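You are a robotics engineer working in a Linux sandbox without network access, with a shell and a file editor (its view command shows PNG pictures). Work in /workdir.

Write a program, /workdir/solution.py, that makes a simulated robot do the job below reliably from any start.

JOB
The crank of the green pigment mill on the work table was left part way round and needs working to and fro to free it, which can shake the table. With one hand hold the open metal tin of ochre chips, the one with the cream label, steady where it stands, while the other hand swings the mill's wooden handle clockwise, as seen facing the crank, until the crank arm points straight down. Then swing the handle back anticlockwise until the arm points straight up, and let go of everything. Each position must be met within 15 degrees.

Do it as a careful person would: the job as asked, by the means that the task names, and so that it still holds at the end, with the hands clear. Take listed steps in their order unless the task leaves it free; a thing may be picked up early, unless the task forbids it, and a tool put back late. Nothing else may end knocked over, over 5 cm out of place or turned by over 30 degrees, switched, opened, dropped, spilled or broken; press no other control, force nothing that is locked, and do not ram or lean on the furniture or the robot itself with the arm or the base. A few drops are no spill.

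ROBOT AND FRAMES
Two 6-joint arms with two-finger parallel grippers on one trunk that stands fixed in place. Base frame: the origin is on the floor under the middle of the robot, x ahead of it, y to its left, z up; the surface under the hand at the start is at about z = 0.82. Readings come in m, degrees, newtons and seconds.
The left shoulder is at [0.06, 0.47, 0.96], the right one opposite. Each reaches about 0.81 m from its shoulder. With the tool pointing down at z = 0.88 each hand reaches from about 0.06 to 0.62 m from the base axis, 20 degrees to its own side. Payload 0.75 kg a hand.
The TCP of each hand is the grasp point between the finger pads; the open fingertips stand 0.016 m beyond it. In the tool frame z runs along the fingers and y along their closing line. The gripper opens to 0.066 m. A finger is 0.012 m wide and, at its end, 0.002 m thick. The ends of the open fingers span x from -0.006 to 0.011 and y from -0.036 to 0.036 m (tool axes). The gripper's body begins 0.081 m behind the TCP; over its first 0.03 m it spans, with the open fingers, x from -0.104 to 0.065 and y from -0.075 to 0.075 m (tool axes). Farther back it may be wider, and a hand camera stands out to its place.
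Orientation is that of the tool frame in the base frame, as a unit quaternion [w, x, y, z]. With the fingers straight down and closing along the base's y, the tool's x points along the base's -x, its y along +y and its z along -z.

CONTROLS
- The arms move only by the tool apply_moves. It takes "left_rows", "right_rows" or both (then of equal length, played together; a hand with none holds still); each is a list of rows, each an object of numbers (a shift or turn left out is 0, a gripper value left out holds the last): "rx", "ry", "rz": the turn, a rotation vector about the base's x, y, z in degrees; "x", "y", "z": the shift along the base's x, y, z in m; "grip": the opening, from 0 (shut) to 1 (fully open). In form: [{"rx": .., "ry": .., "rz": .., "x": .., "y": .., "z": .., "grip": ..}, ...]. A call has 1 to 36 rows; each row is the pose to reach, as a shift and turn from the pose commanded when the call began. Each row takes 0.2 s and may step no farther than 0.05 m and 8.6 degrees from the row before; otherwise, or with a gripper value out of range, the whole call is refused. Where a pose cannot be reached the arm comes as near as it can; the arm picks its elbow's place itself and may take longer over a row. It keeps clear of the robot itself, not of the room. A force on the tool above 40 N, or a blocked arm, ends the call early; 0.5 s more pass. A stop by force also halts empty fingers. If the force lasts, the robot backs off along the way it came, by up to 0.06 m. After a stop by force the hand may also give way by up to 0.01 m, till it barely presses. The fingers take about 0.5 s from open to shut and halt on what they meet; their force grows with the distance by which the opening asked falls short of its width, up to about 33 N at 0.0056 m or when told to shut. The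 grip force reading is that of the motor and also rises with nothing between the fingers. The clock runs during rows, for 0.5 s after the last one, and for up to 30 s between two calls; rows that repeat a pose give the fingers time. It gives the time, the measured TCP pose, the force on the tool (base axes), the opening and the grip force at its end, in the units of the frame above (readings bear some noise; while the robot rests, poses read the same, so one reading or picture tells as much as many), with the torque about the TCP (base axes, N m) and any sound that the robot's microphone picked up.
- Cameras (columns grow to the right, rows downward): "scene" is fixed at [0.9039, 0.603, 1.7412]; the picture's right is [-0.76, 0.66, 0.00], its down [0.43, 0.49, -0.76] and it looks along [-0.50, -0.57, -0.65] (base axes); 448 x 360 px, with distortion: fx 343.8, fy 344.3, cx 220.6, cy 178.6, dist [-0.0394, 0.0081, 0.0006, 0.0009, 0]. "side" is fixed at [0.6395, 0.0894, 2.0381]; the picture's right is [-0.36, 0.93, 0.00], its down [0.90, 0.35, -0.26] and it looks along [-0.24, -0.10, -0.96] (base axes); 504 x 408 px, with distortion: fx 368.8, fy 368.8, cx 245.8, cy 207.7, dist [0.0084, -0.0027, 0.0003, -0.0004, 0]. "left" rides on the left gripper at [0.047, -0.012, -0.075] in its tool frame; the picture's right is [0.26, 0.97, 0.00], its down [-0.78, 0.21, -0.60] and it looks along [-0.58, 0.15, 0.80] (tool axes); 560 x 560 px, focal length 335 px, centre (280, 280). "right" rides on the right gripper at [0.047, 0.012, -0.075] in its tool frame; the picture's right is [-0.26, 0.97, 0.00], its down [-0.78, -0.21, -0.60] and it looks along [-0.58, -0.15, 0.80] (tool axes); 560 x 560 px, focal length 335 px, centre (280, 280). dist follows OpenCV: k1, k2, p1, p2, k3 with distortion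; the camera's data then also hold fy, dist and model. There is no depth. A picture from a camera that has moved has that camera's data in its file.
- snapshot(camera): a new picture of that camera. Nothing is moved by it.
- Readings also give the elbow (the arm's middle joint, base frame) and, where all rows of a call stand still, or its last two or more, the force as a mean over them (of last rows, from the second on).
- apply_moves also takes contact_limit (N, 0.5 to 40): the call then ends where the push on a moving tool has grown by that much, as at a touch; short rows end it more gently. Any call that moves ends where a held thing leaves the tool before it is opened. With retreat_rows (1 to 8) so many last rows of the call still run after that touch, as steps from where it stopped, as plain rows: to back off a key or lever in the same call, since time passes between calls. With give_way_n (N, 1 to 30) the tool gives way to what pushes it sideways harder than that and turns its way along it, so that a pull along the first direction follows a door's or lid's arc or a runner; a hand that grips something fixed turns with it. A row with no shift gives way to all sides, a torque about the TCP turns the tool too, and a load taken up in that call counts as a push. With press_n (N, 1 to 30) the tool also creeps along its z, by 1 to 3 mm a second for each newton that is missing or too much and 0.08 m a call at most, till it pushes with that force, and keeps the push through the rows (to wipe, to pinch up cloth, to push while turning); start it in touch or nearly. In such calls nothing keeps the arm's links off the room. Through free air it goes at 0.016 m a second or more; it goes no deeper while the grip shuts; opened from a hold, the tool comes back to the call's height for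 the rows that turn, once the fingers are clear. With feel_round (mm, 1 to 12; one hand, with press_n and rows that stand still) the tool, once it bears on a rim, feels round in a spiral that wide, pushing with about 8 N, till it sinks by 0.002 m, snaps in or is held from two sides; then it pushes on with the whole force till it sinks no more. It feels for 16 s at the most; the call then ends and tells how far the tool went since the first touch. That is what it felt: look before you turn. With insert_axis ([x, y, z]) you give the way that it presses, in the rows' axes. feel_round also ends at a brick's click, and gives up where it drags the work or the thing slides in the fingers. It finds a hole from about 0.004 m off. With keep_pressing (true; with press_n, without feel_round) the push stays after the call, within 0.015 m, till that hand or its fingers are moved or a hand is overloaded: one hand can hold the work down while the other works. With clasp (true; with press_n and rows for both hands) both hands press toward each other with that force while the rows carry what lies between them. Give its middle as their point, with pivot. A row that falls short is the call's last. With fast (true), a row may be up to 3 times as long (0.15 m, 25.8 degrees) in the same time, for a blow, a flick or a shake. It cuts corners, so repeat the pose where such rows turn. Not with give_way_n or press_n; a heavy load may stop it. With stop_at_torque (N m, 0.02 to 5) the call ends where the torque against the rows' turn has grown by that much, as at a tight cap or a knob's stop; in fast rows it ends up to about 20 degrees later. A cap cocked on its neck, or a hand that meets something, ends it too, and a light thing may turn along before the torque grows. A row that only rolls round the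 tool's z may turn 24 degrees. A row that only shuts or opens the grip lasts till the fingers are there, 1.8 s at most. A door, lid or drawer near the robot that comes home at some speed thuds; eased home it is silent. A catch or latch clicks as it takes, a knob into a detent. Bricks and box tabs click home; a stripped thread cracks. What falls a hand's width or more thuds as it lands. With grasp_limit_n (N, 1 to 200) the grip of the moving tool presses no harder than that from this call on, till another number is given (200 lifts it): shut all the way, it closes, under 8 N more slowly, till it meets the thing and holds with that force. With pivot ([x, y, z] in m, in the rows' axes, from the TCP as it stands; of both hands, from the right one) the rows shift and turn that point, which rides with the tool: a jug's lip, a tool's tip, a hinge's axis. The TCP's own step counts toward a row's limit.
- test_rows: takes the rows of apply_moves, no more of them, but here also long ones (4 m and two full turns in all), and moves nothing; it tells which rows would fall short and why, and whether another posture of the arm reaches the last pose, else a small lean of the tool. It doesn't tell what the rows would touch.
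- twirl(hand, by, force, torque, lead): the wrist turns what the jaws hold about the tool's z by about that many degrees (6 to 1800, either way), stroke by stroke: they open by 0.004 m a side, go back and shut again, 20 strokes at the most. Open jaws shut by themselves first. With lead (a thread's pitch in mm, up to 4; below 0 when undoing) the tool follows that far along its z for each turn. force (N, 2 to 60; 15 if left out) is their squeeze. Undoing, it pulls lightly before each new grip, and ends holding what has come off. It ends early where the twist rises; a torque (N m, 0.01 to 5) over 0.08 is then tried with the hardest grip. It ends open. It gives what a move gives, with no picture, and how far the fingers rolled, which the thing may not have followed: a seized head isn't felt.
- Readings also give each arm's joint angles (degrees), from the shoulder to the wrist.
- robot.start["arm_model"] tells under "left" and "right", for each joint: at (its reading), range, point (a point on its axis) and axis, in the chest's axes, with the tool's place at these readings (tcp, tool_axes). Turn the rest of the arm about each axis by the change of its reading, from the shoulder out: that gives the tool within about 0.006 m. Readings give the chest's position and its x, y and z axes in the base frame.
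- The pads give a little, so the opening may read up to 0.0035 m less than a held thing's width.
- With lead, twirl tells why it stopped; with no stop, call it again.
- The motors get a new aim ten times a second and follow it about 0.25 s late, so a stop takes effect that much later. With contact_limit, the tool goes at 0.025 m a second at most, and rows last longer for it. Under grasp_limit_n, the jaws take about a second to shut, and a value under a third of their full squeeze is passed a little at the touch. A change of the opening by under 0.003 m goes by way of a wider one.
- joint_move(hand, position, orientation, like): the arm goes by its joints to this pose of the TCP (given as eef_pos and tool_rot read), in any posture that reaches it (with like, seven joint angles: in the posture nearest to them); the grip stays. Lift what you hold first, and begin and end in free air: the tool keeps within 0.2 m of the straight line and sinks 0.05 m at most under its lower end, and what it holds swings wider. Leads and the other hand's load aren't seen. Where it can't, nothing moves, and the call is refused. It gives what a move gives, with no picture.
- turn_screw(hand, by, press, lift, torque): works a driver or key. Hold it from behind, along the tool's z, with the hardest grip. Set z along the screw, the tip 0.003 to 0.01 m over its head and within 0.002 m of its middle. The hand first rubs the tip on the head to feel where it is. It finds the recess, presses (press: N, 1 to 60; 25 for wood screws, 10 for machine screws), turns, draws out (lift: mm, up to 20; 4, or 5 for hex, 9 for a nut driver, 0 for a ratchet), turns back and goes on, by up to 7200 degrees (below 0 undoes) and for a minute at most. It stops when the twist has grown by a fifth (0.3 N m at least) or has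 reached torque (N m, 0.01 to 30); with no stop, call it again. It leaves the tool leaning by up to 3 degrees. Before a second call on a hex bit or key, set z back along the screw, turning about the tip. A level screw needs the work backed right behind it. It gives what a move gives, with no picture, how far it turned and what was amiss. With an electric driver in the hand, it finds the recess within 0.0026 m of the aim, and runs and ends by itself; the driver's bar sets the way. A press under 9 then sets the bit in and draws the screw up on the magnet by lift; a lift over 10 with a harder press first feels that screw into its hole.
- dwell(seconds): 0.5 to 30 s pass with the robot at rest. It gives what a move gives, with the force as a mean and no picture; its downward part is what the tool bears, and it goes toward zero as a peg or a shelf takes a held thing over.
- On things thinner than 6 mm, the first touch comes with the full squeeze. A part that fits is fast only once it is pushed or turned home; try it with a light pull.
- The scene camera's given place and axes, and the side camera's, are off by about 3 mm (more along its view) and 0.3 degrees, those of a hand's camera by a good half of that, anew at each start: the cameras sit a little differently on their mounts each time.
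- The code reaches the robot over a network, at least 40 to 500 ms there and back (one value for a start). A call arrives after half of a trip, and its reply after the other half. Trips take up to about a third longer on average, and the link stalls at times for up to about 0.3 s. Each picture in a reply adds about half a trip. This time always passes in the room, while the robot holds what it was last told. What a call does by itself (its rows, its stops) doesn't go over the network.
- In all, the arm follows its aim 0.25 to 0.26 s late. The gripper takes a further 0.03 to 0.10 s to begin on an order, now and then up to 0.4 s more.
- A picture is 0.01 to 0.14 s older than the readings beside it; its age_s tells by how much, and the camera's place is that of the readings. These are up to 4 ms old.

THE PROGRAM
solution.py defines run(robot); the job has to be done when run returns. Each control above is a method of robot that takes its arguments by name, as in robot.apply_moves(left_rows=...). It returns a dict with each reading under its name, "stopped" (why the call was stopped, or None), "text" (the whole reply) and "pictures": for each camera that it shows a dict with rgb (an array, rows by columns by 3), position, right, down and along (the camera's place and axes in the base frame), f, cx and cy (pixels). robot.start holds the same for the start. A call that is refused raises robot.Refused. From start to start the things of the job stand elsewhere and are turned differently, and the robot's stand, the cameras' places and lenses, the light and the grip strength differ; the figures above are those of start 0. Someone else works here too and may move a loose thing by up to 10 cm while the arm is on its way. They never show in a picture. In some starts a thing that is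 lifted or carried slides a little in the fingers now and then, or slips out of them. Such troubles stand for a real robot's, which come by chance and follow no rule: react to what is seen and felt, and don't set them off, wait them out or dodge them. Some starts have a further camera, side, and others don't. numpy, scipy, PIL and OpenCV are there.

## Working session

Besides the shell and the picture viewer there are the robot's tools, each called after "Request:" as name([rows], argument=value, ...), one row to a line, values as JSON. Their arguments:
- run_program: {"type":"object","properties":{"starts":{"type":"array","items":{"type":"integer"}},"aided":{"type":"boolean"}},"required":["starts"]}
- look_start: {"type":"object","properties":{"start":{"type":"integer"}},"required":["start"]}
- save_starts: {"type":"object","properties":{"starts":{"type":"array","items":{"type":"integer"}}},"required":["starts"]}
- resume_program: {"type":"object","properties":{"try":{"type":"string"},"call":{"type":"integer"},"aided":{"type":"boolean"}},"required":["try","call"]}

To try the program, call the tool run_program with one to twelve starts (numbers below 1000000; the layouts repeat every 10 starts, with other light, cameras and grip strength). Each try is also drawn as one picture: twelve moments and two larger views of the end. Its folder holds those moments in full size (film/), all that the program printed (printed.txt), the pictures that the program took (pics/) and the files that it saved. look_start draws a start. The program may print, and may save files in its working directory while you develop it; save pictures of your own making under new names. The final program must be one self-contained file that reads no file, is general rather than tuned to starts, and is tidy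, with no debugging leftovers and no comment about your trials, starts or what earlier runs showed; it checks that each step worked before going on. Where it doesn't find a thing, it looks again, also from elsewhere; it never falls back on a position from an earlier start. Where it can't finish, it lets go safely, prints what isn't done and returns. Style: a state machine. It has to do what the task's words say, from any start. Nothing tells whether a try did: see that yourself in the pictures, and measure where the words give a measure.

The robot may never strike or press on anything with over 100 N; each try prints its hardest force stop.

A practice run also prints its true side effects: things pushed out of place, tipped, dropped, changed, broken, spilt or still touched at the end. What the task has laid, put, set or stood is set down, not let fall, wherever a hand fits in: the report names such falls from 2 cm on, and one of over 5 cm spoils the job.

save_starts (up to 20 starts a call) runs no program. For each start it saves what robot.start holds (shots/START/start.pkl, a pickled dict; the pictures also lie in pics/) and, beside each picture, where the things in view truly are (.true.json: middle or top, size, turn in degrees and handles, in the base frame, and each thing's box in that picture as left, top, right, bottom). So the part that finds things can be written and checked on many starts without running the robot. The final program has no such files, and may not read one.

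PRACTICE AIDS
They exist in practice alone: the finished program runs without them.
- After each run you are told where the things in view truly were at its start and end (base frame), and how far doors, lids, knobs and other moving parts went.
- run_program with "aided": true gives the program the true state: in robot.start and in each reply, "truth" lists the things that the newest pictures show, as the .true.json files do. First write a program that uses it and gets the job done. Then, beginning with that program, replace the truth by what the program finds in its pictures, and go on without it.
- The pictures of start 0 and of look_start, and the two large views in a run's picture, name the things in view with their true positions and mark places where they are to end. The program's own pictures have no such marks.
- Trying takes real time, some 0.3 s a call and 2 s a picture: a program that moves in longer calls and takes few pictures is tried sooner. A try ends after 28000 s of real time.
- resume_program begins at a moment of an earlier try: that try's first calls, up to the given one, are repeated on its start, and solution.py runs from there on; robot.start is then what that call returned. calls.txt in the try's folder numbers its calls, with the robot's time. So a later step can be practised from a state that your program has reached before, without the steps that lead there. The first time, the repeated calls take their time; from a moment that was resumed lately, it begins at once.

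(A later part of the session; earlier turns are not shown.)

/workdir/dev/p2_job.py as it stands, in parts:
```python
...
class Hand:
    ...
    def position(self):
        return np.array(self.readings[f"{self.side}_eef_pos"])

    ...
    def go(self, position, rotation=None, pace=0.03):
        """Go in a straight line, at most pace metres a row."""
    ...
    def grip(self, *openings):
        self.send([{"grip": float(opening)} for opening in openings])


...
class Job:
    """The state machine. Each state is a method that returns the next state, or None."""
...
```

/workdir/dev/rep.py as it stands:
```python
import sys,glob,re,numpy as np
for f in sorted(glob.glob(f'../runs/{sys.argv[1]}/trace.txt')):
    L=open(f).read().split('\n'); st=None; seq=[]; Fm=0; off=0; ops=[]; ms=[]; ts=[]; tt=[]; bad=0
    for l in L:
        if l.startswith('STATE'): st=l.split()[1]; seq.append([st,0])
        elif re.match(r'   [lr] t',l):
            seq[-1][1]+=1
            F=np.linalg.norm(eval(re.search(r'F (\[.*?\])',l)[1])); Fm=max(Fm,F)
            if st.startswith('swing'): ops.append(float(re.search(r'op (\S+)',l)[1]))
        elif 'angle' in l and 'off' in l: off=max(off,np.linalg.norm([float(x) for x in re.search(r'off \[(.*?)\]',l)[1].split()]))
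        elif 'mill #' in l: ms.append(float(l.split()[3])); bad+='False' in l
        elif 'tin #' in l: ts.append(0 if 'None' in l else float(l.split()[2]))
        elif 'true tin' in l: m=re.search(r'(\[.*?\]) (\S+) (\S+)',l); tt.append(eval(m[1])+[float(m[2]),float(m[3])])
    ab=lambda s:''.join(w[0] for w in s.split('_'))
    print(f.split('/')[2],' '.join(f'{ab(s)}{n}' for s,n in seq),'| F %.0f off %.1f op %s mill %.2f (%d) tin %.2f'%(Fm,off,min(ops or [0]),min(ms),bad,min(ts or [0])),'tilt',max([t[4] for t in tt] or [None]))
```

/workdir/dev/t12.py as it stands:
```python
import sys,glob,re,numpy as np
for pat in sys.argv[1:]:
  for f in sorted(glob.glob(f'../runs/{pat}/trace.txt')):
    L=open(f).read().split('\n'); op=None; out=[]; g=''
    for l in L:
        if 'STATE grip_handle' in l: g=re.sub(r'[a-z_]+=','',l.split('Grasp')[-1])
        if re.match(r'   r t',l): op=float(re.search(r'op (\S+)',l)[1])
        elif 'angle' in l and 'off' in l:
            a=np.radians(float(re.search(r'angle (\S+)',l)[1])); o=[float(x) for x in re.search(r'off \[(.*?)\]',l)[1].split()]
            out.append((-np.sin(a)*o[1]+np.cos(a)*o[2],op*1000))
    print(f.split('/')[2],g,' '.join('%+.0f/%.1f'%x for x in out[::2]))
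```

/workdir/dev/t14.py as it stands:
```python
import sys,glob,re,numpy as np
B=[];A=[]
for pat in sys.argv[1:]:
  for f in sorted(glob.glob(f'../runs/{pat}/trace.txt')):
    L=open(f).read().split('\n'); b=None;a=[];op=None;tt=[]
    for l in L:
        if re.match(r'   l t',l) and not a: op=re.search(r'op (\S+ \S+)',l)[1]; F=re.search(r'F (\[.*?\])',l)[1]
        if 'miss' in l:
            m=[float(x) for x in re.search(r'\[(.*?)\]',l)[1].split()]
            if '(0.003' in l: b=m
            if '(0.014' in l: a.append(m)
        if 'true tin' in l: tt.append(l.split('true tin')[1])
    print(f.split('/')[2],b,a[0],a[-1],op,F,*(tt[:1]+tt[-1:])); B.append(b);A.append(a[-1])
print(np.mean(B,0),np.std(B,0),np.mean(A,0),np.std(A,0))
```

```bash
cd /workdir/dev; cp p1_vision.py p1_v16.bak; cp p2_job.py p2_v16.bak; python3 rep.py '016*'; python3 t12.py '016*'; python3 t14.py '016*'; sed -n '/STATE find_tin/,/STATE grip_handle/p' ../runs/016_start2119/trace.txt | sed 's/M \[[^]]*\]//' | cut -c1-170;  sed -n '/STATE find_tin/,/STATE swing_down/p' ../runs/016_start2099/trace.txt | sed 's/M \[[^]]*\]//' | cut -c1-170
```

```text
016_start2000 fm1 cg1 ss5 ft1 hot3 pt2 luwh3 gh3 sd7 su9 ic3 f4 | F 23 off 6.1 op 0.0224 mill 0.74 (0) tin 0.78 tilt None
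016_start2011 fm1 cg1 ss5 ft1 hot3 pt3 luwh3 gh3 sd6 su8 ic3 f4 | F 28 off 5.6 op 0.0227 mill 0.70 (0) tin 0.74 tilt None
016_start2022 fm1 cg1 ss5 ft1 hot3 pt3 luwh3 gh2 sd6 su8 ic3 f4 | F 32 off 4.0 op 0.0227 mill 0.70 (0) tin 0.75 tilt None
016_start2033 fm1 cg1 ss5 ft1 hot3 pt3 luwh3 gh2 sd6 su8 ic3 f4 | F 33 off 6.7 op 0.0227 mill 0.68 (0) tin 0.78 tilt None
016_start2044 fm1 cg1 ss5 ft1 hot3 pt3 luwh3 gh2 sd6 su8 ic3 f4 | F 20 off 4.1 op 0.0228 mill 0.69 (0) tin 0.75 tilt None
016_start2055 fm1 cg1 ss5 ft1 hot3 pt2 luwh3 gh5 sd6 su8 ic3 f4 | F 30 off 5.7 op 0.0228 mill 0.65 (0) tin 0.79 tilt None
016_start2066 fm1 cg1 ss5 ft1 hot4 pt2 luwh3 gh2 sd6 su8 ic3 f4 | F 32 off 5.1 op 0.0226 mill 0.65 (0) tin 0.72 tilt None
016_start2077 fm1 cg1 ss5 ft1 hot3 pt3 luwh3 gh2 sd6 su8 ic3 f4 | F 27 off 3.3 op 0.0224 mill 0.71 (0) tin 0.75 tilt None
016_start2088 fm1 cg1 ss5 ft1 hot3 pt2 luwh3 gh2 sd6 su8 ic3 f4 | F 30 off 3.9 op 0.0226 mill 0.72 (0) tin 0.75 tilt None
016_start2099 fm1 cg1 ss5 ft1 hot3 pt5 luwh3 gh4 sd7 su10 ic3 f4 | F 33 off 4.7 op 0.0225 mill 0.69 (0) tin 0.77 tilt None
016_start2106 fm1 cg1 ss5 ft1 hot4 pt3 luwh3 gh2 sd6 su9 ic3 f4 | F 33 off 4.4 op 0.0227 mill 0.67 (0) tin 0.64 tilt None
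016_start2119 fm1 cg1 ss5 ft1 hot3 pt3 luwh3 gh4 sd7 su10 ic3 f4 | F 35 off 8.2 op 0.0199 mill 0.72 (0) tin 0.72 tilt None
016_start2000 (25, -0.09, 18) +1/22.7 -0/22.7 +2/22.7 +4/22.7 +3/22.7 +4/22.4 +3/22.4 +4/22.4 +4/22.4
016_start2011 (25, -0.09, 18) -4/22.7 -5/22.7 -5/22.7 -4/22.7 -4/22.7 -4/22.7 -4/22.7 -3/22.7
016_start2022 (25, -0.09, 18) -4/22.7 -3/22.7 -3/22.7 -2/22.7 -2/22.7 -3/22.7 -2/22.7 -1/22.7
016_start2033 (25, -0.09, 18) -4/22.7 -6/22.7 -4/22.7 -2/22.7 -3/22.7 -5/22.7 -4/22.7 -4/22.7
016_start2044 (27, -0.09, 0) -1/22.8 -1/22.8 +2/22.8 +4/22.8 +3/22.8 +1/22.8 +2/22.8 +1/22.8
016_start2055 (25, -0.09, 18) -3/22.8 -5/22.8 -5/22.8 -3/22.8 -4/22.8 -4/22.8 -2/22.8 -2/22.8
016_start2066 (21, -0.097, 18) -3/22.6 -4/22.6 -5/22.6 -4/22.6 -4/22.6 -4/22.6 -2/22.6 -1/22.6 -2/22.6
016_start2077 (25, -0.09, 18) -2/22.4 -3/22.4 -0/22.4 +1/22.4 +1/22.4 -2/22.4 -1/22.4 -0/22.4
016_start2088 (25, -0.09, 18) -2/22.6 -4/22.6 -3/22.6 -2/22.6 -2/22.6 -3/22.6 -2/22.6 -2/22.6
016_start2099 (17, -0.1, 18) +0/22.7 -2/22.7 +1/22.7 +3/22.7 +3/22.7 +1/22.7 -0/22.7 +2/22.7 +3/22.7 +3/22.5
016_start2106 (21, -0.097, 18) -4/22.7 -4/22.7 -4/22.7 -3/22.7 -3/22.7 -3/22.7 -3/22.7 -2/22.7 -1/22.7
016_start2119 (17, -0.1, 18) +1/22.7 +0/22.7 +3/22.7 +4/22.7 +4/22.7 +5/22.1 +5/21.0 +6/20.8 +6/20.4 +7/19.9
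016_start2000 [0.0, 1.1, -1.2] [-0.8, -1.4, -7.3] [-0.7, -1.5, -7.1] 0.0032 24.3 [0.5, -1.2, 5.7]
016_start2011 [-0.6, -1.2, -4.0] [-3.1, 0.4, -3.9] [-2.9, 0.3, -4.4] 0.0024 25.2 [-5.6, 1.0, -0.7]
016_start2022 [-0.9, 0.1, -1.9] [0.3, -2.2, -5.6] [0.2, -2.0, -5.1] 0.0025 33.4 [0.8, -0.8, 4.9]
016_start2033 [0.2, 1.1, -2.2] [-1.4, 0.4, -5.0] [-1.8, 1.6, -2.9] 0.0022 32.4 [2.3, -2.2, 5.8]
016_start2044 [-0.3, -1.3, -2.8] [1.6, 0.1, -4.6] [1.5, 0.2, -4.3] 0.0025 21.1 [1.7, -0.7, 5.7]
016_start2055 [-1.0, 0.2, -1.5] [-0.5, -2.2, -4.7] [-0.4, -2.1, -4.6] 0.0026 26.8 [-0.7, 0.3, 2.8]
016_start2066 [1.9, 1.4, 2.1] [-1.5, 0.8, -0.8] [-1.7, 1.1, -0.7] 0.0034 32.9 [4.4, -5.1, 8.4]
016_start2077 [-1.9, -1.7, -4.2] [-0.2, -1.5, -5.7] [-0.9, -1.3, -6.4] 0.0027 33.3 [-6.2, 7.3, 1.2]
016_start2088 [0.3, 0.5, -1.6] [-0.7, -1.3, -6.2] [-0.6, -1.7, -7.0] 0.0024 33.3 [-0.3, 1.1, 4.5]
016_start2099 [-1.7, -0.3, -4.1] [1.9, -0.4, -3.8] [1.9, -0.3, -2.3] 0.0035 26.8 [5.7, -2.7, 1.0]
016_start2106 [-0.1, -0.0, -0.7] [1.7, -0.2, -0.1] [1.7, -0.4, -0.4] 0.0037 33.0 [-0.7, 0.5, 7.9]
016_start2119 [-0.6, -0.8, -4.3] [3.1, -0.1, -9.1] [3.2, 0.1, -8.8] 0.0025 33.1 [0.1, -2.2, 0.3]
[-0.39166667 -0.075      -2.2       ] [0.95869558 0.97307502 1.78652363] [-0.04166667 -0.5        -4.5       ] [1.71680825 1.16904519 2.48629577]
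STATE find_tin
   l t 23.2 p [0.2784, 0.2736, 1.1596] F [-9.2, 8.4, -9.6]  op 0.0659 0.1 q [ 42  -9   0  81   0 109  42] 
     tin #7 0.83 [377.  267.1 904.4] [ 0.2 -0.5]
STATE hover_over_tin
   l t 25.5 p [0.3597, 0.2326, 1.0174] F [0.8, -1.6, 6.4]  op 0.0659 0.1 q [38  4  0 93  0 82  6] 
   l t 26.5 p [0.361, 0.2328, 1.0161] F [1.5, -1.6, 6.5]  op 0.0409 0.1 q [38  4  0 93  0 82  6] 
     tin #8 0.87 [372.5 272.6 905.3] [ 0.4 -1.4]
     miss [10.6  5.  61.3] (0.007, 0.006, 0.012) False
   l t 28.5 p [0.3543, 0.242, 0.9554] F [0.5, -2.0, 6.0]  op 0.0409 0.0 q [ 38   5   0 104  -1  70   6] 
     tin #9 0.89 [370.3 272.1 905.8] [ 0.3 -1.6]
     miss [ 0.7 -0.5  0.2] (0.007, 0.006, 0.012) True
STATE pinch_tin
   l t 30.8 p [0.3569, 0.2438, 0.8938] F [1.7, -0.7, 6.6]  op 0.0409 0.1 q [ 38  10   0 110  -2  59   6] 
     tin #10 0.89 [368.1 271.8 906.5] [ 0.3 -1.8]
     miss [ 2.5 -3.6 -0.1] (0.018, 0.014, 0.04) True
     miss [ 2.5 -3.6 -0.1] (0.003, 0.002, 0.006) False
   l t 32.0 p [0.3527, 0.243, 0.8896] F [6.2, -3.4, 4.2]  op 0.0409 0.1 q [ 39  10   0 111  -2  58   7] 
     tin #11 0.87 [367.9 271.7 906.5] [ 0.3 -1.7]
     miss [-0.6 -0.8 -4.3] (0.018, 0.014, 0.04) True
     miss [-0.6 -0.8 -4.3] (0.003, 0.002, 0.006) True
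   l t 35.5 p [0.3514, 0.2429, 0.8873] F [0.1, -2.2, 0.3]  op 0.0025 33.1 q [ 39  10   0 111  -2  58   7] 
     tin #12 0.72 [363.8 274.1 909.1] [ 0.4 -1.8]
     miss [ 3.1 -0.1 -9.1] (0.014, 0.009, 0.015) True
STATE line_up_with_handle
   r t 38.0 p [0.6323, -0.2256, 1.0394] F [12.5, 12.1, -7.5]  op 0.0659 0.0 q [  37   36    0   88 -126   64   17] 
     mill #13 True 0.74 [0.8 0.7 0.7 0.9 0.7 0.8 0.3] [ 830. -170. 1013.] [-3.2 -3.1  3.7 45.3]
   r t 39.9 p [0.6588, -0.2354, 1.0714] F [-15.4, -8.2, 0.6]  op 0.0659 0.0 q [  34   36    0   82 -126   59   16] 
     mill #14 True 0.73 [0.7 0.7 0.6 0.9 0.7 0.8 0. ] [ 832. -175. 1011.] [-3.5 -3.3  3.3 45.1]
   r t 41.5 p [0.664, -0.2352, 1.0613] F [-17.0, -10.2, 2.7]  op 0.0659 0.0 q [  34   37    0   81 -126   59   15] 
     mill #15 True 0.74 [0.7 0.7 0.6 0.9 0.8 0.8 0. ] [ 831. -174. 1010.] [-3.5 -3.2  3.3 45.1]
     tin #16 0.72 [363.8 274.1 909.1] [ 0.5 -1.9]
     miss [ 3.1  0.1 -9.1] (0.014, 0.009, 0.015) True
STATE grip_handle Grasp(slant=17, depth=-0.1, lead=18)
STATE find_tin
   l t 21.9 p [0.2791, 0.2707, 1.16] F [-4.4, 5.6, -4.2]  op 0.066 0.1 q [ 43  -9   0  81   0 109  42] 
     tin #7 0.80 [375.8 266.4 904.6] [ 0.3 -0.3]
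STATE hover_over_tin
   l t 24.1 p [0.3579, 0.2353, 1.0182] F [1.3, -1.9, 7.0]  op 0.066 0.1 q [38  4  0 93  0 83  6] 
   l t 25.1 p [0.3582, 0.235, 1.0156] F [2.3, -2.9, 6.6]  op 0.041 0.0 q [38  4  0 94  0 82  5] 
     tin #8 0.86 [372.1 270.4 905.6] [ 0.4 -0.5]
     miss [ 5.   3.4 60.3] (0.007, 0.006, 0.012) False
   l t 26.8 p [0.3575, 0.2425, 0.9585] F [1.0, -1.8, 6.1]  op 0.041 0.0 q [ 38   6   0 102   0  72   5] 
     tin #9 0.87 [370.1 270.  905.3] [ 0.7 -1.1]
     miss [ 1.8 -4.6  3.9] (0.007, 0.006, 0.012) True
STATE pinch_tin
   l t 28.9 p [0.3563, 0.2414, 0.8912] F [1.5, -0.8, 6.8]  op 0.041 0.0 q [ 38  11   0 110  -2  59   6] 
     tin #10 0.86 [368.2 269.5 906.1] [ 0.6 -1.5]
     miss [ 2.1 -3.1 -2.3] (0.018, 0.014, 0.04) True
     miss [ 2.1 -3.1 -2.3] (0.003, 0.002, 0.006) False
   l t 30.3 p [0.3512, 0.24, 0.8873] F [6.5, -3.0, 2.0]  op 0.041 0.1 q [ 39  11   0 111  -2  58   7] 
     tin #11 0.85 [368.1 268.9 906.3] [ 0.4 -1.3]
     miss [-1.6  0.3 -6.4] (0.018, 0.014, 0.04) True
     miss [-1.6  0.3 -6.4] (0.003, 0.002, 0.006) False
   l t 31.4 p [0.3495, 0.2402, 0.8883] F [2.1, -2.5, -3.6]  op 0.041 0.1 q [ 39  11   0 110  -2  59   7] 
     tin #12 0.84 [368.4 269.2 906.3] [ 0.4 -1.4]
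     miss [-3.2  1.4 -5.4] (0.018, 0.014, 0.04) True
     miss [-3.2  1.4 -5.4] (0.003, 0.002, 0.006) False
   l t 32.6 p [0.3516, 0.2407, 0.8896] F [-0.6, -0.5, -8.0]  op 0.041 0.1 q [ 39  11   0 110  -1  59   7] 
     tin #13 0.85 [368.2 269.1 906.4] [ 0.6 -1.5]
     miss [-1.7 -0.3 -4.1] (0.018, 0.014, 0.04) True
     miss [-1.7 -0.3 -4.1] (0.003, 0.002, 0.006) True
   l t 35.8 p [0.3534, 0.2408, 0.8911] F [5.7, -2.7, 1.0]  op 0.0035 26.8 q [ 39  11   0 110  -1  59   6] 
     tin #14 0.77 [366.8 271.  907.9] [ 0.8 -2. ]
     miss [ 1.9 -0.4 -3.8] (0.014, 0.009, 0.015) True
STATE line_up_with_handle
   r t 38.1 p [0.6322, -0.2287, 1.0395] F [16.7, 12.2, -7.2]  op 0.066 0.1 q [  36   35    0   88 -125   63   17] 
     mill #15 True 0.73 [0.8 0.8 0.5 0.9 0.8 0.8 0.4] [ 829. -169. 1010.] [-3.  -3.2  4.1 44.8]
   r t 40.1 p [0.6569, -0.2354, 1.0721] F [-17.0, -9.2, 1.5]  op 0.066 0.0 q [  34   35    0   82 -125   59   16] 
     mill #16 True 0.69 [0.7 0.7 0.5 0.8 0.7 0.8 0. ] [ 830. -175. 1009.] [-3.3 -3.3  3.6 44.7]
   r t 41.6 p [0.6635, -0.2355, 1.0583] F [-16.0, -11.3, 2.5]  op 0.066 0.0 q [  33   38    0   81 -127   59   16] 
     mill #17 True 0.72 [0.7 0.7 0.5 0.9 0.7 0.8 0. ] [ 830. -174. 1008.] [-3.2 -3.1  3.7 44.7]
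     tin #18 0.77 [367.1 270.3 908.1] [ 0.7 -1.7]
     miss [ 1.9 -0.5 -3.1] (0.014, 0.009, 0.015) True
STATE grip_handle Grasp(slant=17, depth=-0.1, lead=18)
   r t 44.6 p [0.7287, -0.2298, 1.0563] F [-24.2, -13.0, 1.5]  op 0.066 0.1 q [  30   50    0   59 -124   51    7] 
     mill #19 True 0.73 [0.8 0.7 0.6 0.9 0.7 0.8 0. ] [ 830. -180. 1004.] [-3.6 -2.9  2.8 44.9]
   r t 46.2 p [0.7304, -0.2317, 1.052] F [-22.4, -12.6, 2.6]  op 0.066 0.1 q [  30   50    0   58 -122   51    6] 
     mill #20 True 0.73 [0.7 0.7 0.6 0.9 0.7 0.8 0. ] [ 829. -181. 1004.] [-3.5 -2.9  2.8 44.8]
   r t 47.6 p [0.7318, -0.2337, 1.0568] F [-23.7, -12.1, 2.1]  op 0.066 0.1 q [  30   50    0   57 -121   51    5] 
     mill #21 True 0.74 [0.8 0.7 0.6 0.9 0.7 0.8 0. ] [ 830. -181. 1004.] [-3.6 -2.9  2.7 44.9]
   r t 50.0 p [0.7325, -0.2346, 1.0571] F [-10.0, -6.7, 1.6]  op 0.0227 26.9 q [  30   50    0   57 -121   50    5] 
STATE swing_down
```

View /workdir/runs/016_start2119/film.png

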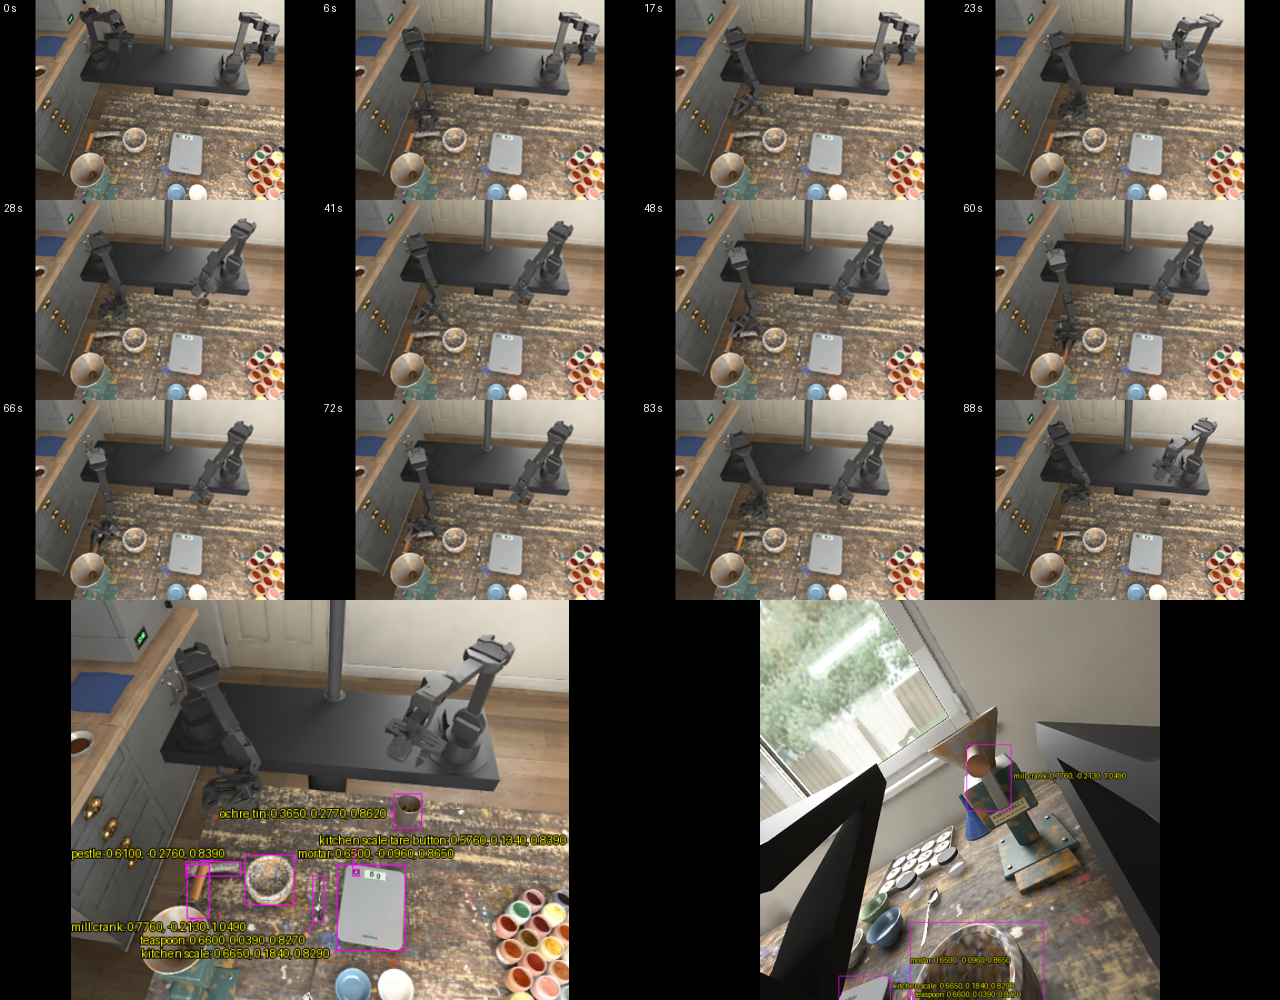

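```bash
cd /workdir/dev; cat > p4_exp.py <<'EOF'


# ---- test harness for the recovery paths
_run0=run
def run(robot):
    seed=int(abs(robot.start['left_eef_pos'][0]*1e4)+np.asarray(robot.start['pictures']['left']['rgb']).sum())%100000
    rng=np.random.default_rng(seed); done=set()
    def once(k):
        r=k not in done; done.add(k); return r
    def vec(lo,hi):
        a=rng.uniform(0,6.283); return rng.uniform(lo,hi)*np.array([np.cos(a),np.sin(a),0])
    h0=Job.hover_over_tin
    def hover_over_tin(self):
        if once('A'):
            d=vec(0.08,0.1); self.tin=self.tin+np.r_[d,0,0,0]; print('TEST stale tin',d.round(3))
        return h0(self)
    Job.hover_over_tin=hover_over_tin
    s0=Job.see_tin
    def see_tin(self):
        if self.left.position[2]<0.975 and once('B'):
            d=vec(0.03,0.1); self.left.go(self.left.position+d); self.tin=self.tin+np.r_[d,0,0,0]; print('TEST stale tin low',d.round(3))
        return s0(self)
    Job.see_tin=see_tin
    f0=Job.follow_arc; at=rng.choice([100,135,160]); at2=rng.choice([150,120,60,10])
    def follow_arc(self,st):
        f0(self,st)
        if (st>0 and self.aim>at and once('C')) or (st<0 and self.aim<at2 and self.went_down and once('D')):
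            self.right.grip(1,1); print('TEST lost handle',round(self.aim))
    Job.follow_arc=follow_arc
    _run0(robot)
EOF
cat p1_vision.py p2_job.py p3_dev.py p4_exp.py > ../solution.py
```

```text
(no output)
```

Request:
run_program(starts=[0,1,2,3,4,5,6,7,8,9], aided=true)

```text
start 0: the program ran to its end; ended at 118 s after 96 calls; force stops 0; side effects: none; picture: runs/017_start0/film.png
truly, at the start (base frame, m): ochre tin middle [0.343, 0.271, 0.862], turned 39.0 degrees; mill crank middle [0.726, -0.3, 1.032], turned to 45.0 degrees (shut 0.0, open 360.0); pigment jar middle [0.56, 0.563, 0.843], turned 85.0 degrees; pestle middle [0.56, -0.154, 0.839], turned -78.0 degrees
truly, at the end (base frame, m): ochre tin middle [0.343, 0.276, 0.862], turned 41.0 degrees; mill crank middle [0.726, -0.258, 1.049], turned to -1.6 degrees (shut 0.0, open 360.0); pestle middle [0.56, -0.154, 0.839], turned -78.0 degrees; kitchen scale tare button middle [0.526, 0.256, 0.839], slid to -0.0 (shut 0.0, open 0.002); mortar middle [0.6, 0.026, 0.865], turned -90.0 degrees; kitchen scale middle [0.615, 0.306, 0.829], turned -93.0 degrees; teaspoon middle [0.61, 0.161, 0.827], turned 2.0 degrees
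truly, parts that move: mill crank turns from 0 (shut) to 360 (open) degrees: 45 at the start, -1.6 to 180.8 on the way, -1.6 at the end; kitchen scale tare button slides from 0 (shut) to 2 (open) mm: -0 at the start, -0 to -0 on the way, -0 at the end
TEST stale tin [-0.059  0.078  0.   ]
TEST stale tin low [-0.042  0.009  0.   ]
TEST lost handle 141
swing_down: the fingers do not hold the handle
TEST lost handle 132
swing_up: the fingers do not hold the handle
Done.

start 1: the program ran to its end; ended at 148 s after 98 calls; force stops 0; side effects: none; picture: runs/017_start1/film.png
truly, at the start (base frame, m): ochre tin middle [0.442, 0.419, 0.862], turned -6.0 degrees; mill crank middle [0.726, -0.3, 1.032], turned to 45.0 degrees (shut 0.0, open 360.0); pigment jar middle [0.56, 0.563, 0.843], turned 85.0 degrees; pestle middle [0.56, -0.138, 0.839], turned -78.0 degrees
truly, at the end (base frame, m): ochre tin middle [0.444, 0.419, 0.862], turned -8.0 degrees; mill crank middle [0.726, -0.261, 1.049], turned to 0.4 degrees (shut 0.0, open 360.0); kitchen scale tare button middle [0.526, 0.271, 0.839], slid to -0.0 (shut 0.0, open 0.002); pestle middle [0.56, -0.138, 0.839], turned -78.0 degrees; kitchen scale middle [0.615, 0.322, 0.829], turned -93.0 degrees; pigment jar middle [0.598, 0.521, 0.843], turned 170.0 degrees; pigment jar middle [0.56, 0.563, 0.843], turned 85.0 degrees; pigment jar middle [0.638, 0.482, 0.843], turned -50.0 degrees; pigment jar middle [0.63, 0.567, 0.843], turned -110.0 degrees; pigment jar middle [0.671, 0.528, 0.843], turned -70.0 degrees; pigment jar middle [0.594, 0.61, 0.843], turned -70.0 degrees; pigment jar middle [0.702, 0.481, 0.843], turned 10.0 degrees; pigment jar middle [0.551, 0.648, 0.843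], turned -35.0 degrees; teaspoon middle [0.61, 0.177, 0.827], turned 2.0 degrees; mortar middle [0.6, 0.042, 0.865], turned -90.0 degrees; pigment jar middle [0.685, 0.583, 0.843], turned -150.0 degrees
truly, parts that move: mill crank turns from 0 (shut) to 360 (open) degrees: 45 at the start, 0.4 to 181.4 on the way, 0.4 at the end; kitchen scale tare button slides from 0 (shut) to 2 (open) mm: -0 at the start, -0 to -0 on the way, -0 at the end
TEST stale tin [0.059 0.063 0.   ]
TEST stale tin low [ 0.054 -0.054  0.   ]
TEST lost handle 141
swing_down: the fingers do not hold the handle
TEST lost handle 106
swing_up: the fingers do not hold the handle
Done.

start 2: the program ran to its end; ended at 117 s after 85 calls; force stops 0; side effects: none; picture: runs/017_start2/film.png
truly, at the start (base frame, m): ochre tin middle [0.347, 0.208, 0.862], turned -97.0 degrees; mill crank middle [0.726, -0.25, 1.032], turned to 45.0 degrees (shut 0.0, open 360.0); pestle middle [0.47, -0.23, 0.839], turned -78.0 degrees; mortar middle [0.51, -0.05, 0.865], turned -90.0 degrees; pigment jar middle [0.56, 0.613, 0.843], turned 85.0 degrees
truly, at the end (base frame, m): ochre tin middle [0.347, 0.206, 0.862], turned -98.0 degrees; mill crank middle [0.726, -0.219, 1.048], turned to 8.4 degrees (shut 0.0, open 360.0); kitchen scale tare button middle [0.436, 0.179, 0.839], slid to -0.0 (shut 0.0, open 0.002); pestle middle [0.47, -0.23, 0.839], turned -78.0 degrees; mortar middle [0.51, -0.05, 0.865], turned -90.0 degrees; kitchen scale middle [0.525, 0.23, 0.829], turned -93.0 degrees; teaspoon middle [0.52, 0.085, 0.827], turned 2.0 degrees
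truly, parts that move: mill crank turns from 0 (shut) to 360 (open) degrees: 45 at the start, 8.4 to 181.7 on the way, 8.4 at the end; kitchen scale tare button slides from 0 (shut) to 2 (open) mm: -0 at the start, -0 to -0 on the way, -0 at the end
TEST stale tin [-0.043  0.075  0.   ]
TEST stale tin low [ 0.024 -0.023  0.   ]
TEST lost handle 165
swing_down: the fingers do not hold the handle
TEST lost handle -3
swing_up: the fingers do not hold the handle
Done.

start 3: the program ran to its end; ended at 136 s after 99 calls; force stops 0; side effects: none; picture: runs/017_start3/film.png
truly, at the start (base frame, m): ochre tin middle [0.342, 0.292, 0.862], turned 70.0 degrees; mill crank middle [0.726, -0.2, 1.032], turned to 45.0 degrees (shut 0.0, open 360.0); kitchen scale tare button middle [0.526, 0.324, 0.839], slid to -0.0 (shut 0.0, open 0.002)
truly, at the end (base frame, m): ochre tin middle [0.342, 0.29, 0.862], turned 68.0 degrees; mill crank middle [0.726, -0.159, 1.049], turned to -1.4 degrees (shut 0.0, open 360.0); pestle middle [0.56, -0.086, 0.839], turned -78.0 degrees; kitchen scale tare button middle [0.526, 0.324, 0.839], slid to -0.0 (shut 0.0, open 0.002); mortar middle [0.6, 0.094, 0.865], turned -90.0 degrees; kitchen scale middle [0.615, 0.374, 0.829], turned -93.0 degrees; teaspoon middle [0.61, 0.229, 0.827], turned 2.0 degrees
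truly, parts that move: mill crank turns from 0 (shut) to 360 (open) degrees: 45 at the start, -1.4 to 178.9 on the way, -1.4 at the end; kitchen scale tare button slides from 0 (shut) to 2 (open) mm: -0 at the start, -0 to -0 on the way, -0 at the end; paper drawer slides from 0 (shut) to 360 (open) mm: 0 at the start, 0 to 0 on the way, 0 at the end
TEST stale tin [-0.015 -0.081  0.   ]
TEST stale tin low [-0.099  0.009  0.   ]
hover_over_tin: the tin is no longer where it was
TEST lost handle 141
swing_down: the fingers do not hold the handle
TEST lost handle 107
swing_up: the fingers do not hold the handle
Done.

start 4: the program ran to its end; ended at 134 s after 98 calls; force stops 0; side effects: none; picture: runs/017_start4/film.png
truly, at the start (base frame, m): ochre tin middle [0.285, 0.183, 0.862], turned 98.0 degrees; mill crank middle [0.726, -0.4, 1.032], turned to 45.0 degrees (shut 0.0, open 360.0); pestle middle [0.507, -0.38, 0.839], turned -78.0 degrees; mortar middle [0.547, -0.2, 0.865], turned -90.0 degrees; pigment jar middle [0.56, 0.463, 0.843], turned 85.0 degrees; pigment jar middle [0.551, 0.548, 0.843], turned -35.0 degrees; pigment jar middle [0.594, 0.51, 0.843], turned -70.0 degrees
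truly, at the end (base frame, m): ochre tin middle [0.285, 0.186, 0.862], turned 100.0 degrees; mill crank middle [0.726, -0.358, 1.049], turned to -2.0 degrees (shut 0.0, open 360.0); pestle middle [0.507, -0.38, 0.839], turned -78.0 degrees; mortar middle [0.547, -0.2, 0.865], turned -90.0 degrees; kitchen scale tare button middle [0.473, 0.03, 0.839], slid to -0.0 (shut 0.0, open 0.002); kitchen scale middle [0.562, 0.08, 0.829], turned -93.0 degrees; teaspoon middle [0.557, -0.065, 0.827], turned 2.0 degrees
truly, parts that move: mill crank turns from 0 (shut) to 360 (open) degrees: 45 at the start, -2 to 179.6 on the way, -2 at the end; kitchen scale tare button slides from 0 (shut) to 2 (open) mm: -0 at the start, -0 to -0 on the way, -0 at the end; paper drawer slides from 0 (shut) to 360 (open) mm: 0 at the start, 0 to 0 on the way, 0 at the end
TEST stale tin [ 0.094 -0.02   0.   ]
hover_over_tin: the tin is no longer where it was
TEST stale tin low [-0.026  0.048  0.   ]
TEST lost handle 161
swing_down: the fingers do not hold the handle
TEST lost handle 132
swing_up: the fingers do not hold the handle
Done.

start 5: the program ran to its end; ended at 141 s after 83 calls; force stops 0; side effects: none; picture: runs/017_start5/film.png
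truly, at the start (base frame, m): ochre tin middle [0.305, 0.294, 0.862], turned 62.0 degrees; mill crank middle [0.726, -0.3, 1.032], turned to 45.0 degrees (shut 0.0, open 360.0); pestle middle [0.501, -0.28, 0.839], turned -78.0 degrees; pigment jar middle [0.56, 0.563, 0.843], turned 85.0 degrees; mortar middle [0.541, -0.1, 0.865], turned -90.0 degrees
truly, at the end (base frame, m): ochre tin middle [0.312, 0.292, 0.862], turned 55.0 degrees; mill crank middle [0.726, -0.266, 1.049], turned to 5.5 degrees (shut 0.0, open 360.0); pestle middle [0.501, -0.28, 0.839], turned -78.0 degrees; mortar middle [0.541, -0.1, 0.865], turned -90.0 degrees; kitchen scale middle [0.556, 0.18, 0.829], turned -93.0 degrees; teaspoon middle [0.551, 0.035, 0.827], turned 2.0 degrees; paper drawer middle [0.46, 0.1, 0.703], slid to 0.0 (shut 0.0, open 0.36)
truly, parts that move: mill crank turns from 0 (shut) to 360 (open) degrees: 45 at the start, 5.5 to 179.6 on the way, 5.5 at the end; paper drawer slides from 0 (shut) to 360 (open) mm: 0 at the start, 0 to 0 on the way, 0 at the end; kitchen scale tare button slides from 0 (shut) to 2 (open) mm: -0 at the start, -0 to -0 on the way, -0 at the end
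TEST stale tin [-0.05  -0.075  0.   ]
TEST stale tin low [0.047 0.02  0.   ]
TEST lost handle 161
swing_down: the fingers do not hold the handle
TEST lost handle -4
swing_up: the fingers do not hold the handle
Done.

start 6: the program ran to its end; ended at 144 s after 102 calls; force stops 1, the hardest at 40 N; side effects: none; picture: runs/017_start6/film.png
truly, at the start (base frame, m): ochre tin middle [0.397, 0.154, 0.862], turned 173.0 degrees; mill crank middle [0.776, -0.25, 1.032], turned to 45.0 degrees (shut 0.0, open 360.0); pestle middle [0.516, -0.23, 0.839], turned -78.0 degrees; mortar middle [0.556, -0.05, 0.865], turned -90.0 degrees
truly, at the end (base frame, m): ochre tin middle [0.397, 0.152, 0.862], turned 172.0 degrees; mill crank middle [0.776, -0.212, 1.049], turned to 2.1 degrees (shut 0.0, open 360.0); pestle middle [0.516, -0.23, 0.839], turned -78.0 degrees; kitchen scale tare button middle [0.482, 0.18, 0.839], slid to -0.0 (shut 0.0, open 0.002); mortar middle [0.556, -0.05, 0.865], turned -90.0 degrees; kitchen scale middle [0.571, 0.23, 0.829], turned -93.0 degrees; teaspoon middle [0.566, 0.085, 0.827], turned 2.0 degrees
truly, parts that move: mill crank turns from 0 (shut) to 360 (open) degrees: 45 at the start, 2.1 to 174.8 on the way, 2.1 at the end; kitchen scale tare button slides from 0 (shut) to 2 (open) mm: -0 at the start, -0 to -0 on the way, -0 at the end; paper drawer slides from 0 (shut) to 360 (open) mm: 0 at the start, 0 to 0 on the way, 0 at the end
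TEST stale tin [-0.07  -0.044  0.   ]
TEST stale tin low [-0.061 -0.049  0.   ]
hover_over_tin: the tin is no longer where it was
TEST lost handle 117
swing_down: the fingers do not hold the handle
TEST lost handle 5
swing_up: the fingers do not hold the handle
Done.

start 7: the program ran to its end; ended at 143 s after 97 calls; force stops 0; side effects: none; picture: runs/017_start7/film.png
truly, at the start (base frame, m): ochre tin middle [0.328, 0.161, 0.862], turned -152.0 degrees; mill crank middle [0.726, -0.3, 1.032], turned to 45.0 degrees (shut 0.0, open 360.0); pestle middle [0.523, -0.28, 0.839], turned -78.0 degrees; pigment jar middle [0.56, 0.563, 0.843], turned 85.0 degrees; mortar middle [0.563, -0.1, 0.865], turned -90.0 degrees
truly, at the end (base frame, m): ochre tin middle [0.327, 0.162, 0.862], turned -150.0 degrees; mill crank middle [0.726, -0.259, 1.049], turned to -1.1 degrees (shut 0.0, open 360.0); pestle middle [0.523, -0.28, 0.839], turned -78.0 degrees; mortar middle [0.563, -0.1, 0.865], turned -90.0 degrees; kitchen scale tare button middle [0.489, 0.129, 0.839], slid to -0.0 (shut 0.0, open 0.002); kitchen scale middle [0.578, 0.18, 0.829], turned -93.0 degrees; teaspoon middle [0.573, 0.035, 0.827], turned 2.0 degrees
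truly, parts that move: mill crank turns from 0 (shut) to 360 (open) degrees: 45 at the start, -1.1 to 180.9 on the way, -1.1 at the end; kitchen scale tare button slides from 0 (shut) to 2 (open) mm: -0 at the start, -0 to -0 on the way, -0 at the end; paper drawer slides from 0 (shut) to 360 (open) mm: 0 at the start, 0 to 0 on the way, 0 at the end
TEST stale tin [ 0.089 -0.008  0.   ]
TEST stale tin low [-0.088 -0.004  0.   ]
hover_over_tin: the tin is no longer where it was
TEST lost handle 141
swing_down: the fingers do not hold the handle
TEST lost handle 133
swing_up: the fingers do not hold the handle
Done.

start 8: the program ran to its end; ended at 116 s after 79 calls; force stops 0; side effects: none; picture: runs/017_start8/film.png
truly, at the start (base frame, m): ochre tin middle [0.384, 0.25, 0.862], turned 94.0 degrees; mill crank middle [0.726, -0.2, 1.032], turned to 45.0 degrees (shut 0.0, open 360.0); kitchen scale tare button middle [0.526, 0.277, 0.839], slid to -0.0 (shut 0.0, open 0.002)
truly, at the end (base frame, m): ochre tin middle [0.385, 0.249, 0.862], turned 93.0 degrees; mill crank middle [0.726, -0.165, 1.049], turned to 5.2 degrees (shut 0.0, open 360.0); pestle middle [0.56, -0.133, 0.839], turned -78.0 degrees; kitchen scale tare button middle [0.526, 0.277, 0.839], slid to -0.0 (shut 0.0, open 0.002); mortar middle [0.6, 0.047, 0.865], turned -90.0 degrees; kitchen scale middle [0.615, 0.327, 0.829], turned -93.0 degrees; teaspoon middle [0.61, 0.182, 0.827], turned 2.0 degrees; paper drawer middle [0.46, 0.2, 0.703], slid to 0.0 (shut 0.0, open 0.36)
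truly, parts that move: mill crank turns from 0 (shut) to 360 (open) degrees: 45 at the start, 5.2 to 177.9 on the way, 5.2 at the end; kitchen scale tare button slides from 0 (shut) to 2 (open) mm: -0 at the start, -0 to -0 on the way, -0 at the end; paper drawer slides from 0 (shut) to 360 (open) mm: 0 at the start, 0 to 0 on the way, 0 at the end
TEST stale tin [-0.079  0.04   0.   ]
TEST stale tin low [-0.062  0.043  0.   ]
TEST lost handle 169
swing_down: the fingers do not hold the handle
TEST lost handle -3
swing_up: the fingers do not hold the handle
Done.

start 9: the program ran to its end; ended at 164 s after 104 calls; force stops 1, the hardest at 40 N; side effects: none; picture: runs/017_start9/film.png
truly, at the start (base frame, m): ochre tin middle [0.368, 0.271, 0.862], turned -91.0 degrees; mill crank middle [0.776, -0.25, 1.032], turned to 45.0 degrees (shut 0.0, open 360.0)
truly, at the end (base frame, m): ochre tin middle [0.366, 0.274, 0.862], turned -83.0 degrees; mill crank middle [0.776, -0.21, 1.049], turned to 0.0 degrees (shut 0.0, open 360.0); mortar middle [0.65, -0.096, 0.865], turned -90.0 degrees; pestle middle [0.61, -0.276, 0.839], turned -78.0 degrees; kitchen scale tare button middle [0.576, 0.134, 0.839], slid to -0.0 (shut 0.0, open 0.002); teaspoon middle [0.66, 0.039, 0.827], turned 2.0 degrees; kitchen scale middle [0.665, 0.184, 0.829], turned -93.0 degrees
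truly, parts that move: mill crank turns from 0 (shut) to 360 (open) degrees: 45 at the start, 0 to 178.7 on the way, 0 at the end; kitchen scale tare button slides from 0 (shut) to 2 (open) mm: -0 at the start, -0 to -0 on the way, -0 at the end; paper drawer slides from 0 (shut) to 360 (open) mm: 0 at the start, 0 to 0 on the way, 0 at the end
TEST stale tin [-0.084 -0.042  0.   ]
TEST stale tin low [-0.02  -0.088  0.   ]
TEST lost handle 117
swing_down: the fingers do not hold the handle
TEST lost handle -3
swing_up: the fingers do not hold the handle
Done.
```

```bash
cd /workdir/dev; cat p1_vision.py p2_job.py > ../solution.py; python3 rep.py '017*' | sed 's/ .*|/ |/'; python3 t14.py '017*'; grep -c MOVED ../runs/017*/trace.txt; for s in 5 9 0; do sed -n '/STATE pinch_tin/,/STATE line_up/p' ../runs/017_start$s/trace.txt | grep -v "0.018" | sed 's/M \[[^]]*\]//' | cut -c1-170; done
```

```text
017_start0 | F 27 off 8.7 op 0.0213 mill 0.65 (0) tin 0.76 tilt 2.0
017_start1 | F 31 off 5.9 op 0.0227 mill 0.66 (0) tin 0.55 tilt 1.0
017_start2 | F 34 off 11.1 op 0.0206 mill 0.64 (0) tin 0.73 tilt 1.0
017_start3 | F 34 off 4.6 op 0.0226 mill 0.62 (0) tin 0.00 tilt 1.0
017_start4 | F 23 off 7.1 op 0.0226 mill 0.61 (0) tin 0.00 tilt 2.0
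017_start5 | F 35 off 10.7 op 0.02 mill 0.64 (0) tin 0.83 tilt 1.0
017_start6 | F 37 off 11.9 op 0.0186 mill 0.64 (0) tin 0.00 tilt 0.0
017_start7 | F 28 off 6.7 op 0.0227 mill 0.62 (0) tin 0.00 tilt 0.0
017_start8 | F 34 off 7.4 op 0.022 mill 0.67 (0) tin 0.80 tilt 1.0
017_start9 | F 34 off 9.9 op 0.0208 mill 0.70 (0) tin 0.72 tilt 3.0
017_start0 [0.7, -0.1, -0.6] [0.4, 0.1, -6.1] [0.2, -0.3, -6.6] 0.0026 33.0 [1.5, -1.9, 3.5]  [0.343, 0.271, 0.862] 39.0 0 [0.82, 0.905]  [0.343, 0.275, 0.864] 41.0 2 [0.819, 0.908]
017_start1 [-0.1, -0.1, -0.1] [-2.6, -0.5, -4.4] [-2.5, 0.6, -1.8] 0.0027 29.9 [-8.6, 3.0, 1.2]  [0.442, 0.419, 0.862] -6.0 0 [0.82, 0.905]  [0.444, 0.418, 0.863] -8.0 1 [0.82, 0.906]
017_start2 [-0.8, 0.3, -1.5] [-0.5, -0.7, -2.2] [-0.1, -0.7, -1.6] 0.0034 33.0 [-9.2, 9.6, 0.3]  [0.347, 0.208, 0.862] -97.0 0 [0.82, 0.905]  [0.347, 0.205, 0.863] -98.0 1 [0.82, 0.906]
017_start3 [-0.3, 0.7, -2.1] [-1.7, -2.8, -3.8] [-2.5, -2.0, -2.6] 0.0024 33.0 [2.7, -1.6, 6.6]  [0.342, 0.292, 0.862] 70.0 0 [0.82, 0.905]  [0.342, 0.29, 0.863] 68.0 0 [0.82, 0.905]
017_start4 [0.0, 0.2, -1.5] [0.4, -0.6, -4.2] [0.4, -0.3, -2.8] 0.0025 33.1 [-1.2, 0.3, 5.0]  [0.285, 0.183, 0.862] 98.0 0 [0.82, 0.905]  [0.285, 0.185, 0.864] 100.0 2 [0.819, 0.908]
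017_start5 [0.8, -0.7, -2.0] [-2.6, 2.2, -0.9] [-2.2, 2.1, -1.0] 0.0039 23.3 [-8.2, 8.2, 0.3]  [0.305, 0.294, 0.862] 62.0 0 [0.82, 0.905]  [0.311, 0.292, 0.863] 55.0 1 [0.82, 0.906]
017_start6 [-0.6, -0.2, -2.8] [-0.7, 0.4, -2.2] [-0.3, 0.1, -2.8] 0.0038 33.1 [-9.4, 11.6, 0.3]  [0.397, 0.154, 0.862] 173.0 0 [0.82, 0.905]  [0.397, 0.152, 0.863] 172.0 0 [0.82, 0.905]
017_start7 [-2.6, 1.8, -2.0] [-1.7, -0.9, -5.0] [-1.2, -0.9, -4.8] 0.0028 33.3 [-1.4, 0.9, 2.9]  [0.328, 0.161, 0.862] -152.0 0 [0.82, 0.905]  [0.327, 0.161, 0.863] -150.0 0 [0.82, 0.906]
017_start8 [0.4, 1.1, -0.8] [-2.5, -0.9, -4.5] [-2.3, -1.5, -5.5] 0.0027 21.0 [-4.0, 2.3, 2.6]  [0.384, 0.25, 0.862] 94.0 0 [0.82, 0.905]  [0.384, 0.249, 0.863] 93.0 1 [0.82, 0.906]
017_start9 [-2.2, -0.2, -3.4] [1.8, -1.8, -7.7] [1.4, -1.6, -8.5] 0.0026 33.0 [-7.2, 4.0, 0.6]  [0.368, 0.271, 0.862] -91.0 0 [0.82, 0.905]  [0.366, 0.272, 0.864] -84.0 2 [0.819, 0.908]
[-0.47  0.28 -1.68] [1.08540315 0.69828361 0.95372952] [-0.91 -0.45 -3.8 ] [1.34346567 1.1421471  2.32249865]
../runs/017_start0/trace.txt:2
../runs/017_start1/trace.txt:2
../runs/017_start2/trace.txt:2
../runs/017_start3/trace.txt:2
../runs/017_start4/trace.txt:2
../runs/017_start5/trace.txt:2
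../runs/017_start6/trace.txt:2
../runs/017_start7/trace.txt:2
../runs/017_start8/trace.txt:2
../runs/017_start9/trace.txt:2
STATE pinch_tin
   l t 45.7 p [0.2857, 0.2692, 0.9021] F [3.3, -1.5, 7.9]  op 0.041 0.0 q [ 41  -2   0 125   1  57   5] 
     true tin [0.305, 0.294, 0.862] 62.0 0 [0.82, 0.905]
     tin #12 0.91 [306.9 297.6 903.9] [0.3 1.5]
     miss [-3.6  1.9  9.8] (0.003, 0.002, 0.006) False
   l t 47.7 p [0.2844, 0.2717, 0.8876] F [-8.8, 6.8, 1.9]  op 0.041 0.1 q [ 41   0   0 125   1  57   5] 
     true tin [0.305, 0.294, 0.862] 62.0 0 [0.82, 0.905]
     tin #13 0.83 [307.1 297.6 903.9] [0.3 1.5]
     miss [-6.   0.5 -4.8] (0.003, 0.002, 0.006) False
   l t 49.9 p [0.2905, 0.2685, 0.8905] F [-10.9, 7.7, -2.7]  op 0.041 0.0 q [ 41   1   0 124   1  57   5] 
     true tin [0.305, 0.294, 0.862] 62.0 0 [0.82, 0.905]
     tin #14 0.90 [306.9 297.3 904.3] [0.3 1.4]
     miss [ 0.8 -0.7 -2. ] (0.003, 0.002, 0.006) True
   l t 54.0 p [0.2914, 0.2674, 0.8921] F [-8.2, 8.2, 0.3]  op 0.0039 23.3 q [ 41   1   0 123   1  58   5] 
     true tin [0.31, 0.293, 0.863] 55.0 0 [0.82, 0.905]
     tin #15 0.85 [311.6 296.9 904.7] [0.3 1.2]
     miss [-2.6  2.2 -0.9] (0.014, 0.009, 0.015) True
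STATE line_up_with_handle
STATE pinch_tin
   l t 43.3 p [0.3566, 0.2421, 0.9013] F [1.8, -0.7, 6.9]  op 0.0409 0.1 q [ 38   8   0 111  -2  57   7] 
     true tin [0.368, 0.271, 0.862] -91.0 0 [0.82, 0.905]
     tin #12 0.88 [369.1 269.9 901.9] [ 0.6 -1.7]
     miss [ 2.1 -3.3 12. ] (0.003, 0.002, 0.006) False
   l t 45.5 p [0.3518, 0.2417, 0.886] F [-8.7, 7.2, 0.1]  op 0.0409 0.2 q [ 39  10   0 112  -2  57   7] 
     true tin [0.368, 0.271, 0.862] -91.0 0 [0.82, 0.905]
     tin #13 0.84 [368.9 269.9 902.1] [ 0.5 -1.6]
     miss [-2.2 -0.2 -3.4] (0.003, 0.002, 0.006) True
   l t 49.5 p [0.3513, 0.2406, 0.8852] F [-7.2, 4.0, 0.6]  op 0.0026 33.0 q [ 39  11   0 111  -2  57   7] 
     true tin [0.365, 0.274, 0.864] -84.0 2 [0.819, 0.908]
     tin #14 0.73 [364.1 269.5 905.5] [ 0.4 -1.8]
     miss [ 1.8 -1.8 -7.7] (0.014, 0.009, 0.015) True
STATE line_up_with_handle
STATE pinch_tin
   l t 30.1 p [0.329, 0.2417, 0.8961] F [2.4, -1.3, 5.7]  op 0.0409 0.0 q [ 40   7   0 114   1  59   5] 
     true tin [0.343, 0.271, 0.862] 39.0 0 [0.82, 0.905]
     tin #11 0.91 [343.6 274.2 903.1] [-0.4  1.3]
     miss [3.6 1.4 4.4] (0.003, 0.002, 0.006) False
   l t 31.2 p [0.3276, 0.2444, 0.8921] F [0.2, -2.1, 5.9]  op 0.0409 0.0 q [ 40   7   0 115   1  59   4] 
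     true tin [0.343, 0.271, 0.862] 39.0 0 [0.82, 0.905]
     tin #12 0.91 [343.7 274.2 904. ] [-0.5  1.4]
     miss [ 0.7 -0.1 -0.6] (0.003, 0.002, 0.006) True
   l t 34.8 p [0.3265, 0.245, 0.8898] F [1.5, -1.9, 3.5]  op 0.0026 33.0 q [ 40   8   0 115   1  59   4] 
     true tin [0.343, 0.274, 0.863] 41.0 2 [0.819, 0.908]
     tin #13 0.76 [343.  274.9 907.4] [-0.5  0.9]
     miss [ 0.4  0.1 -6.1] (0.014, 0.009, 0.015) True
STATE line_up_with_handle
```

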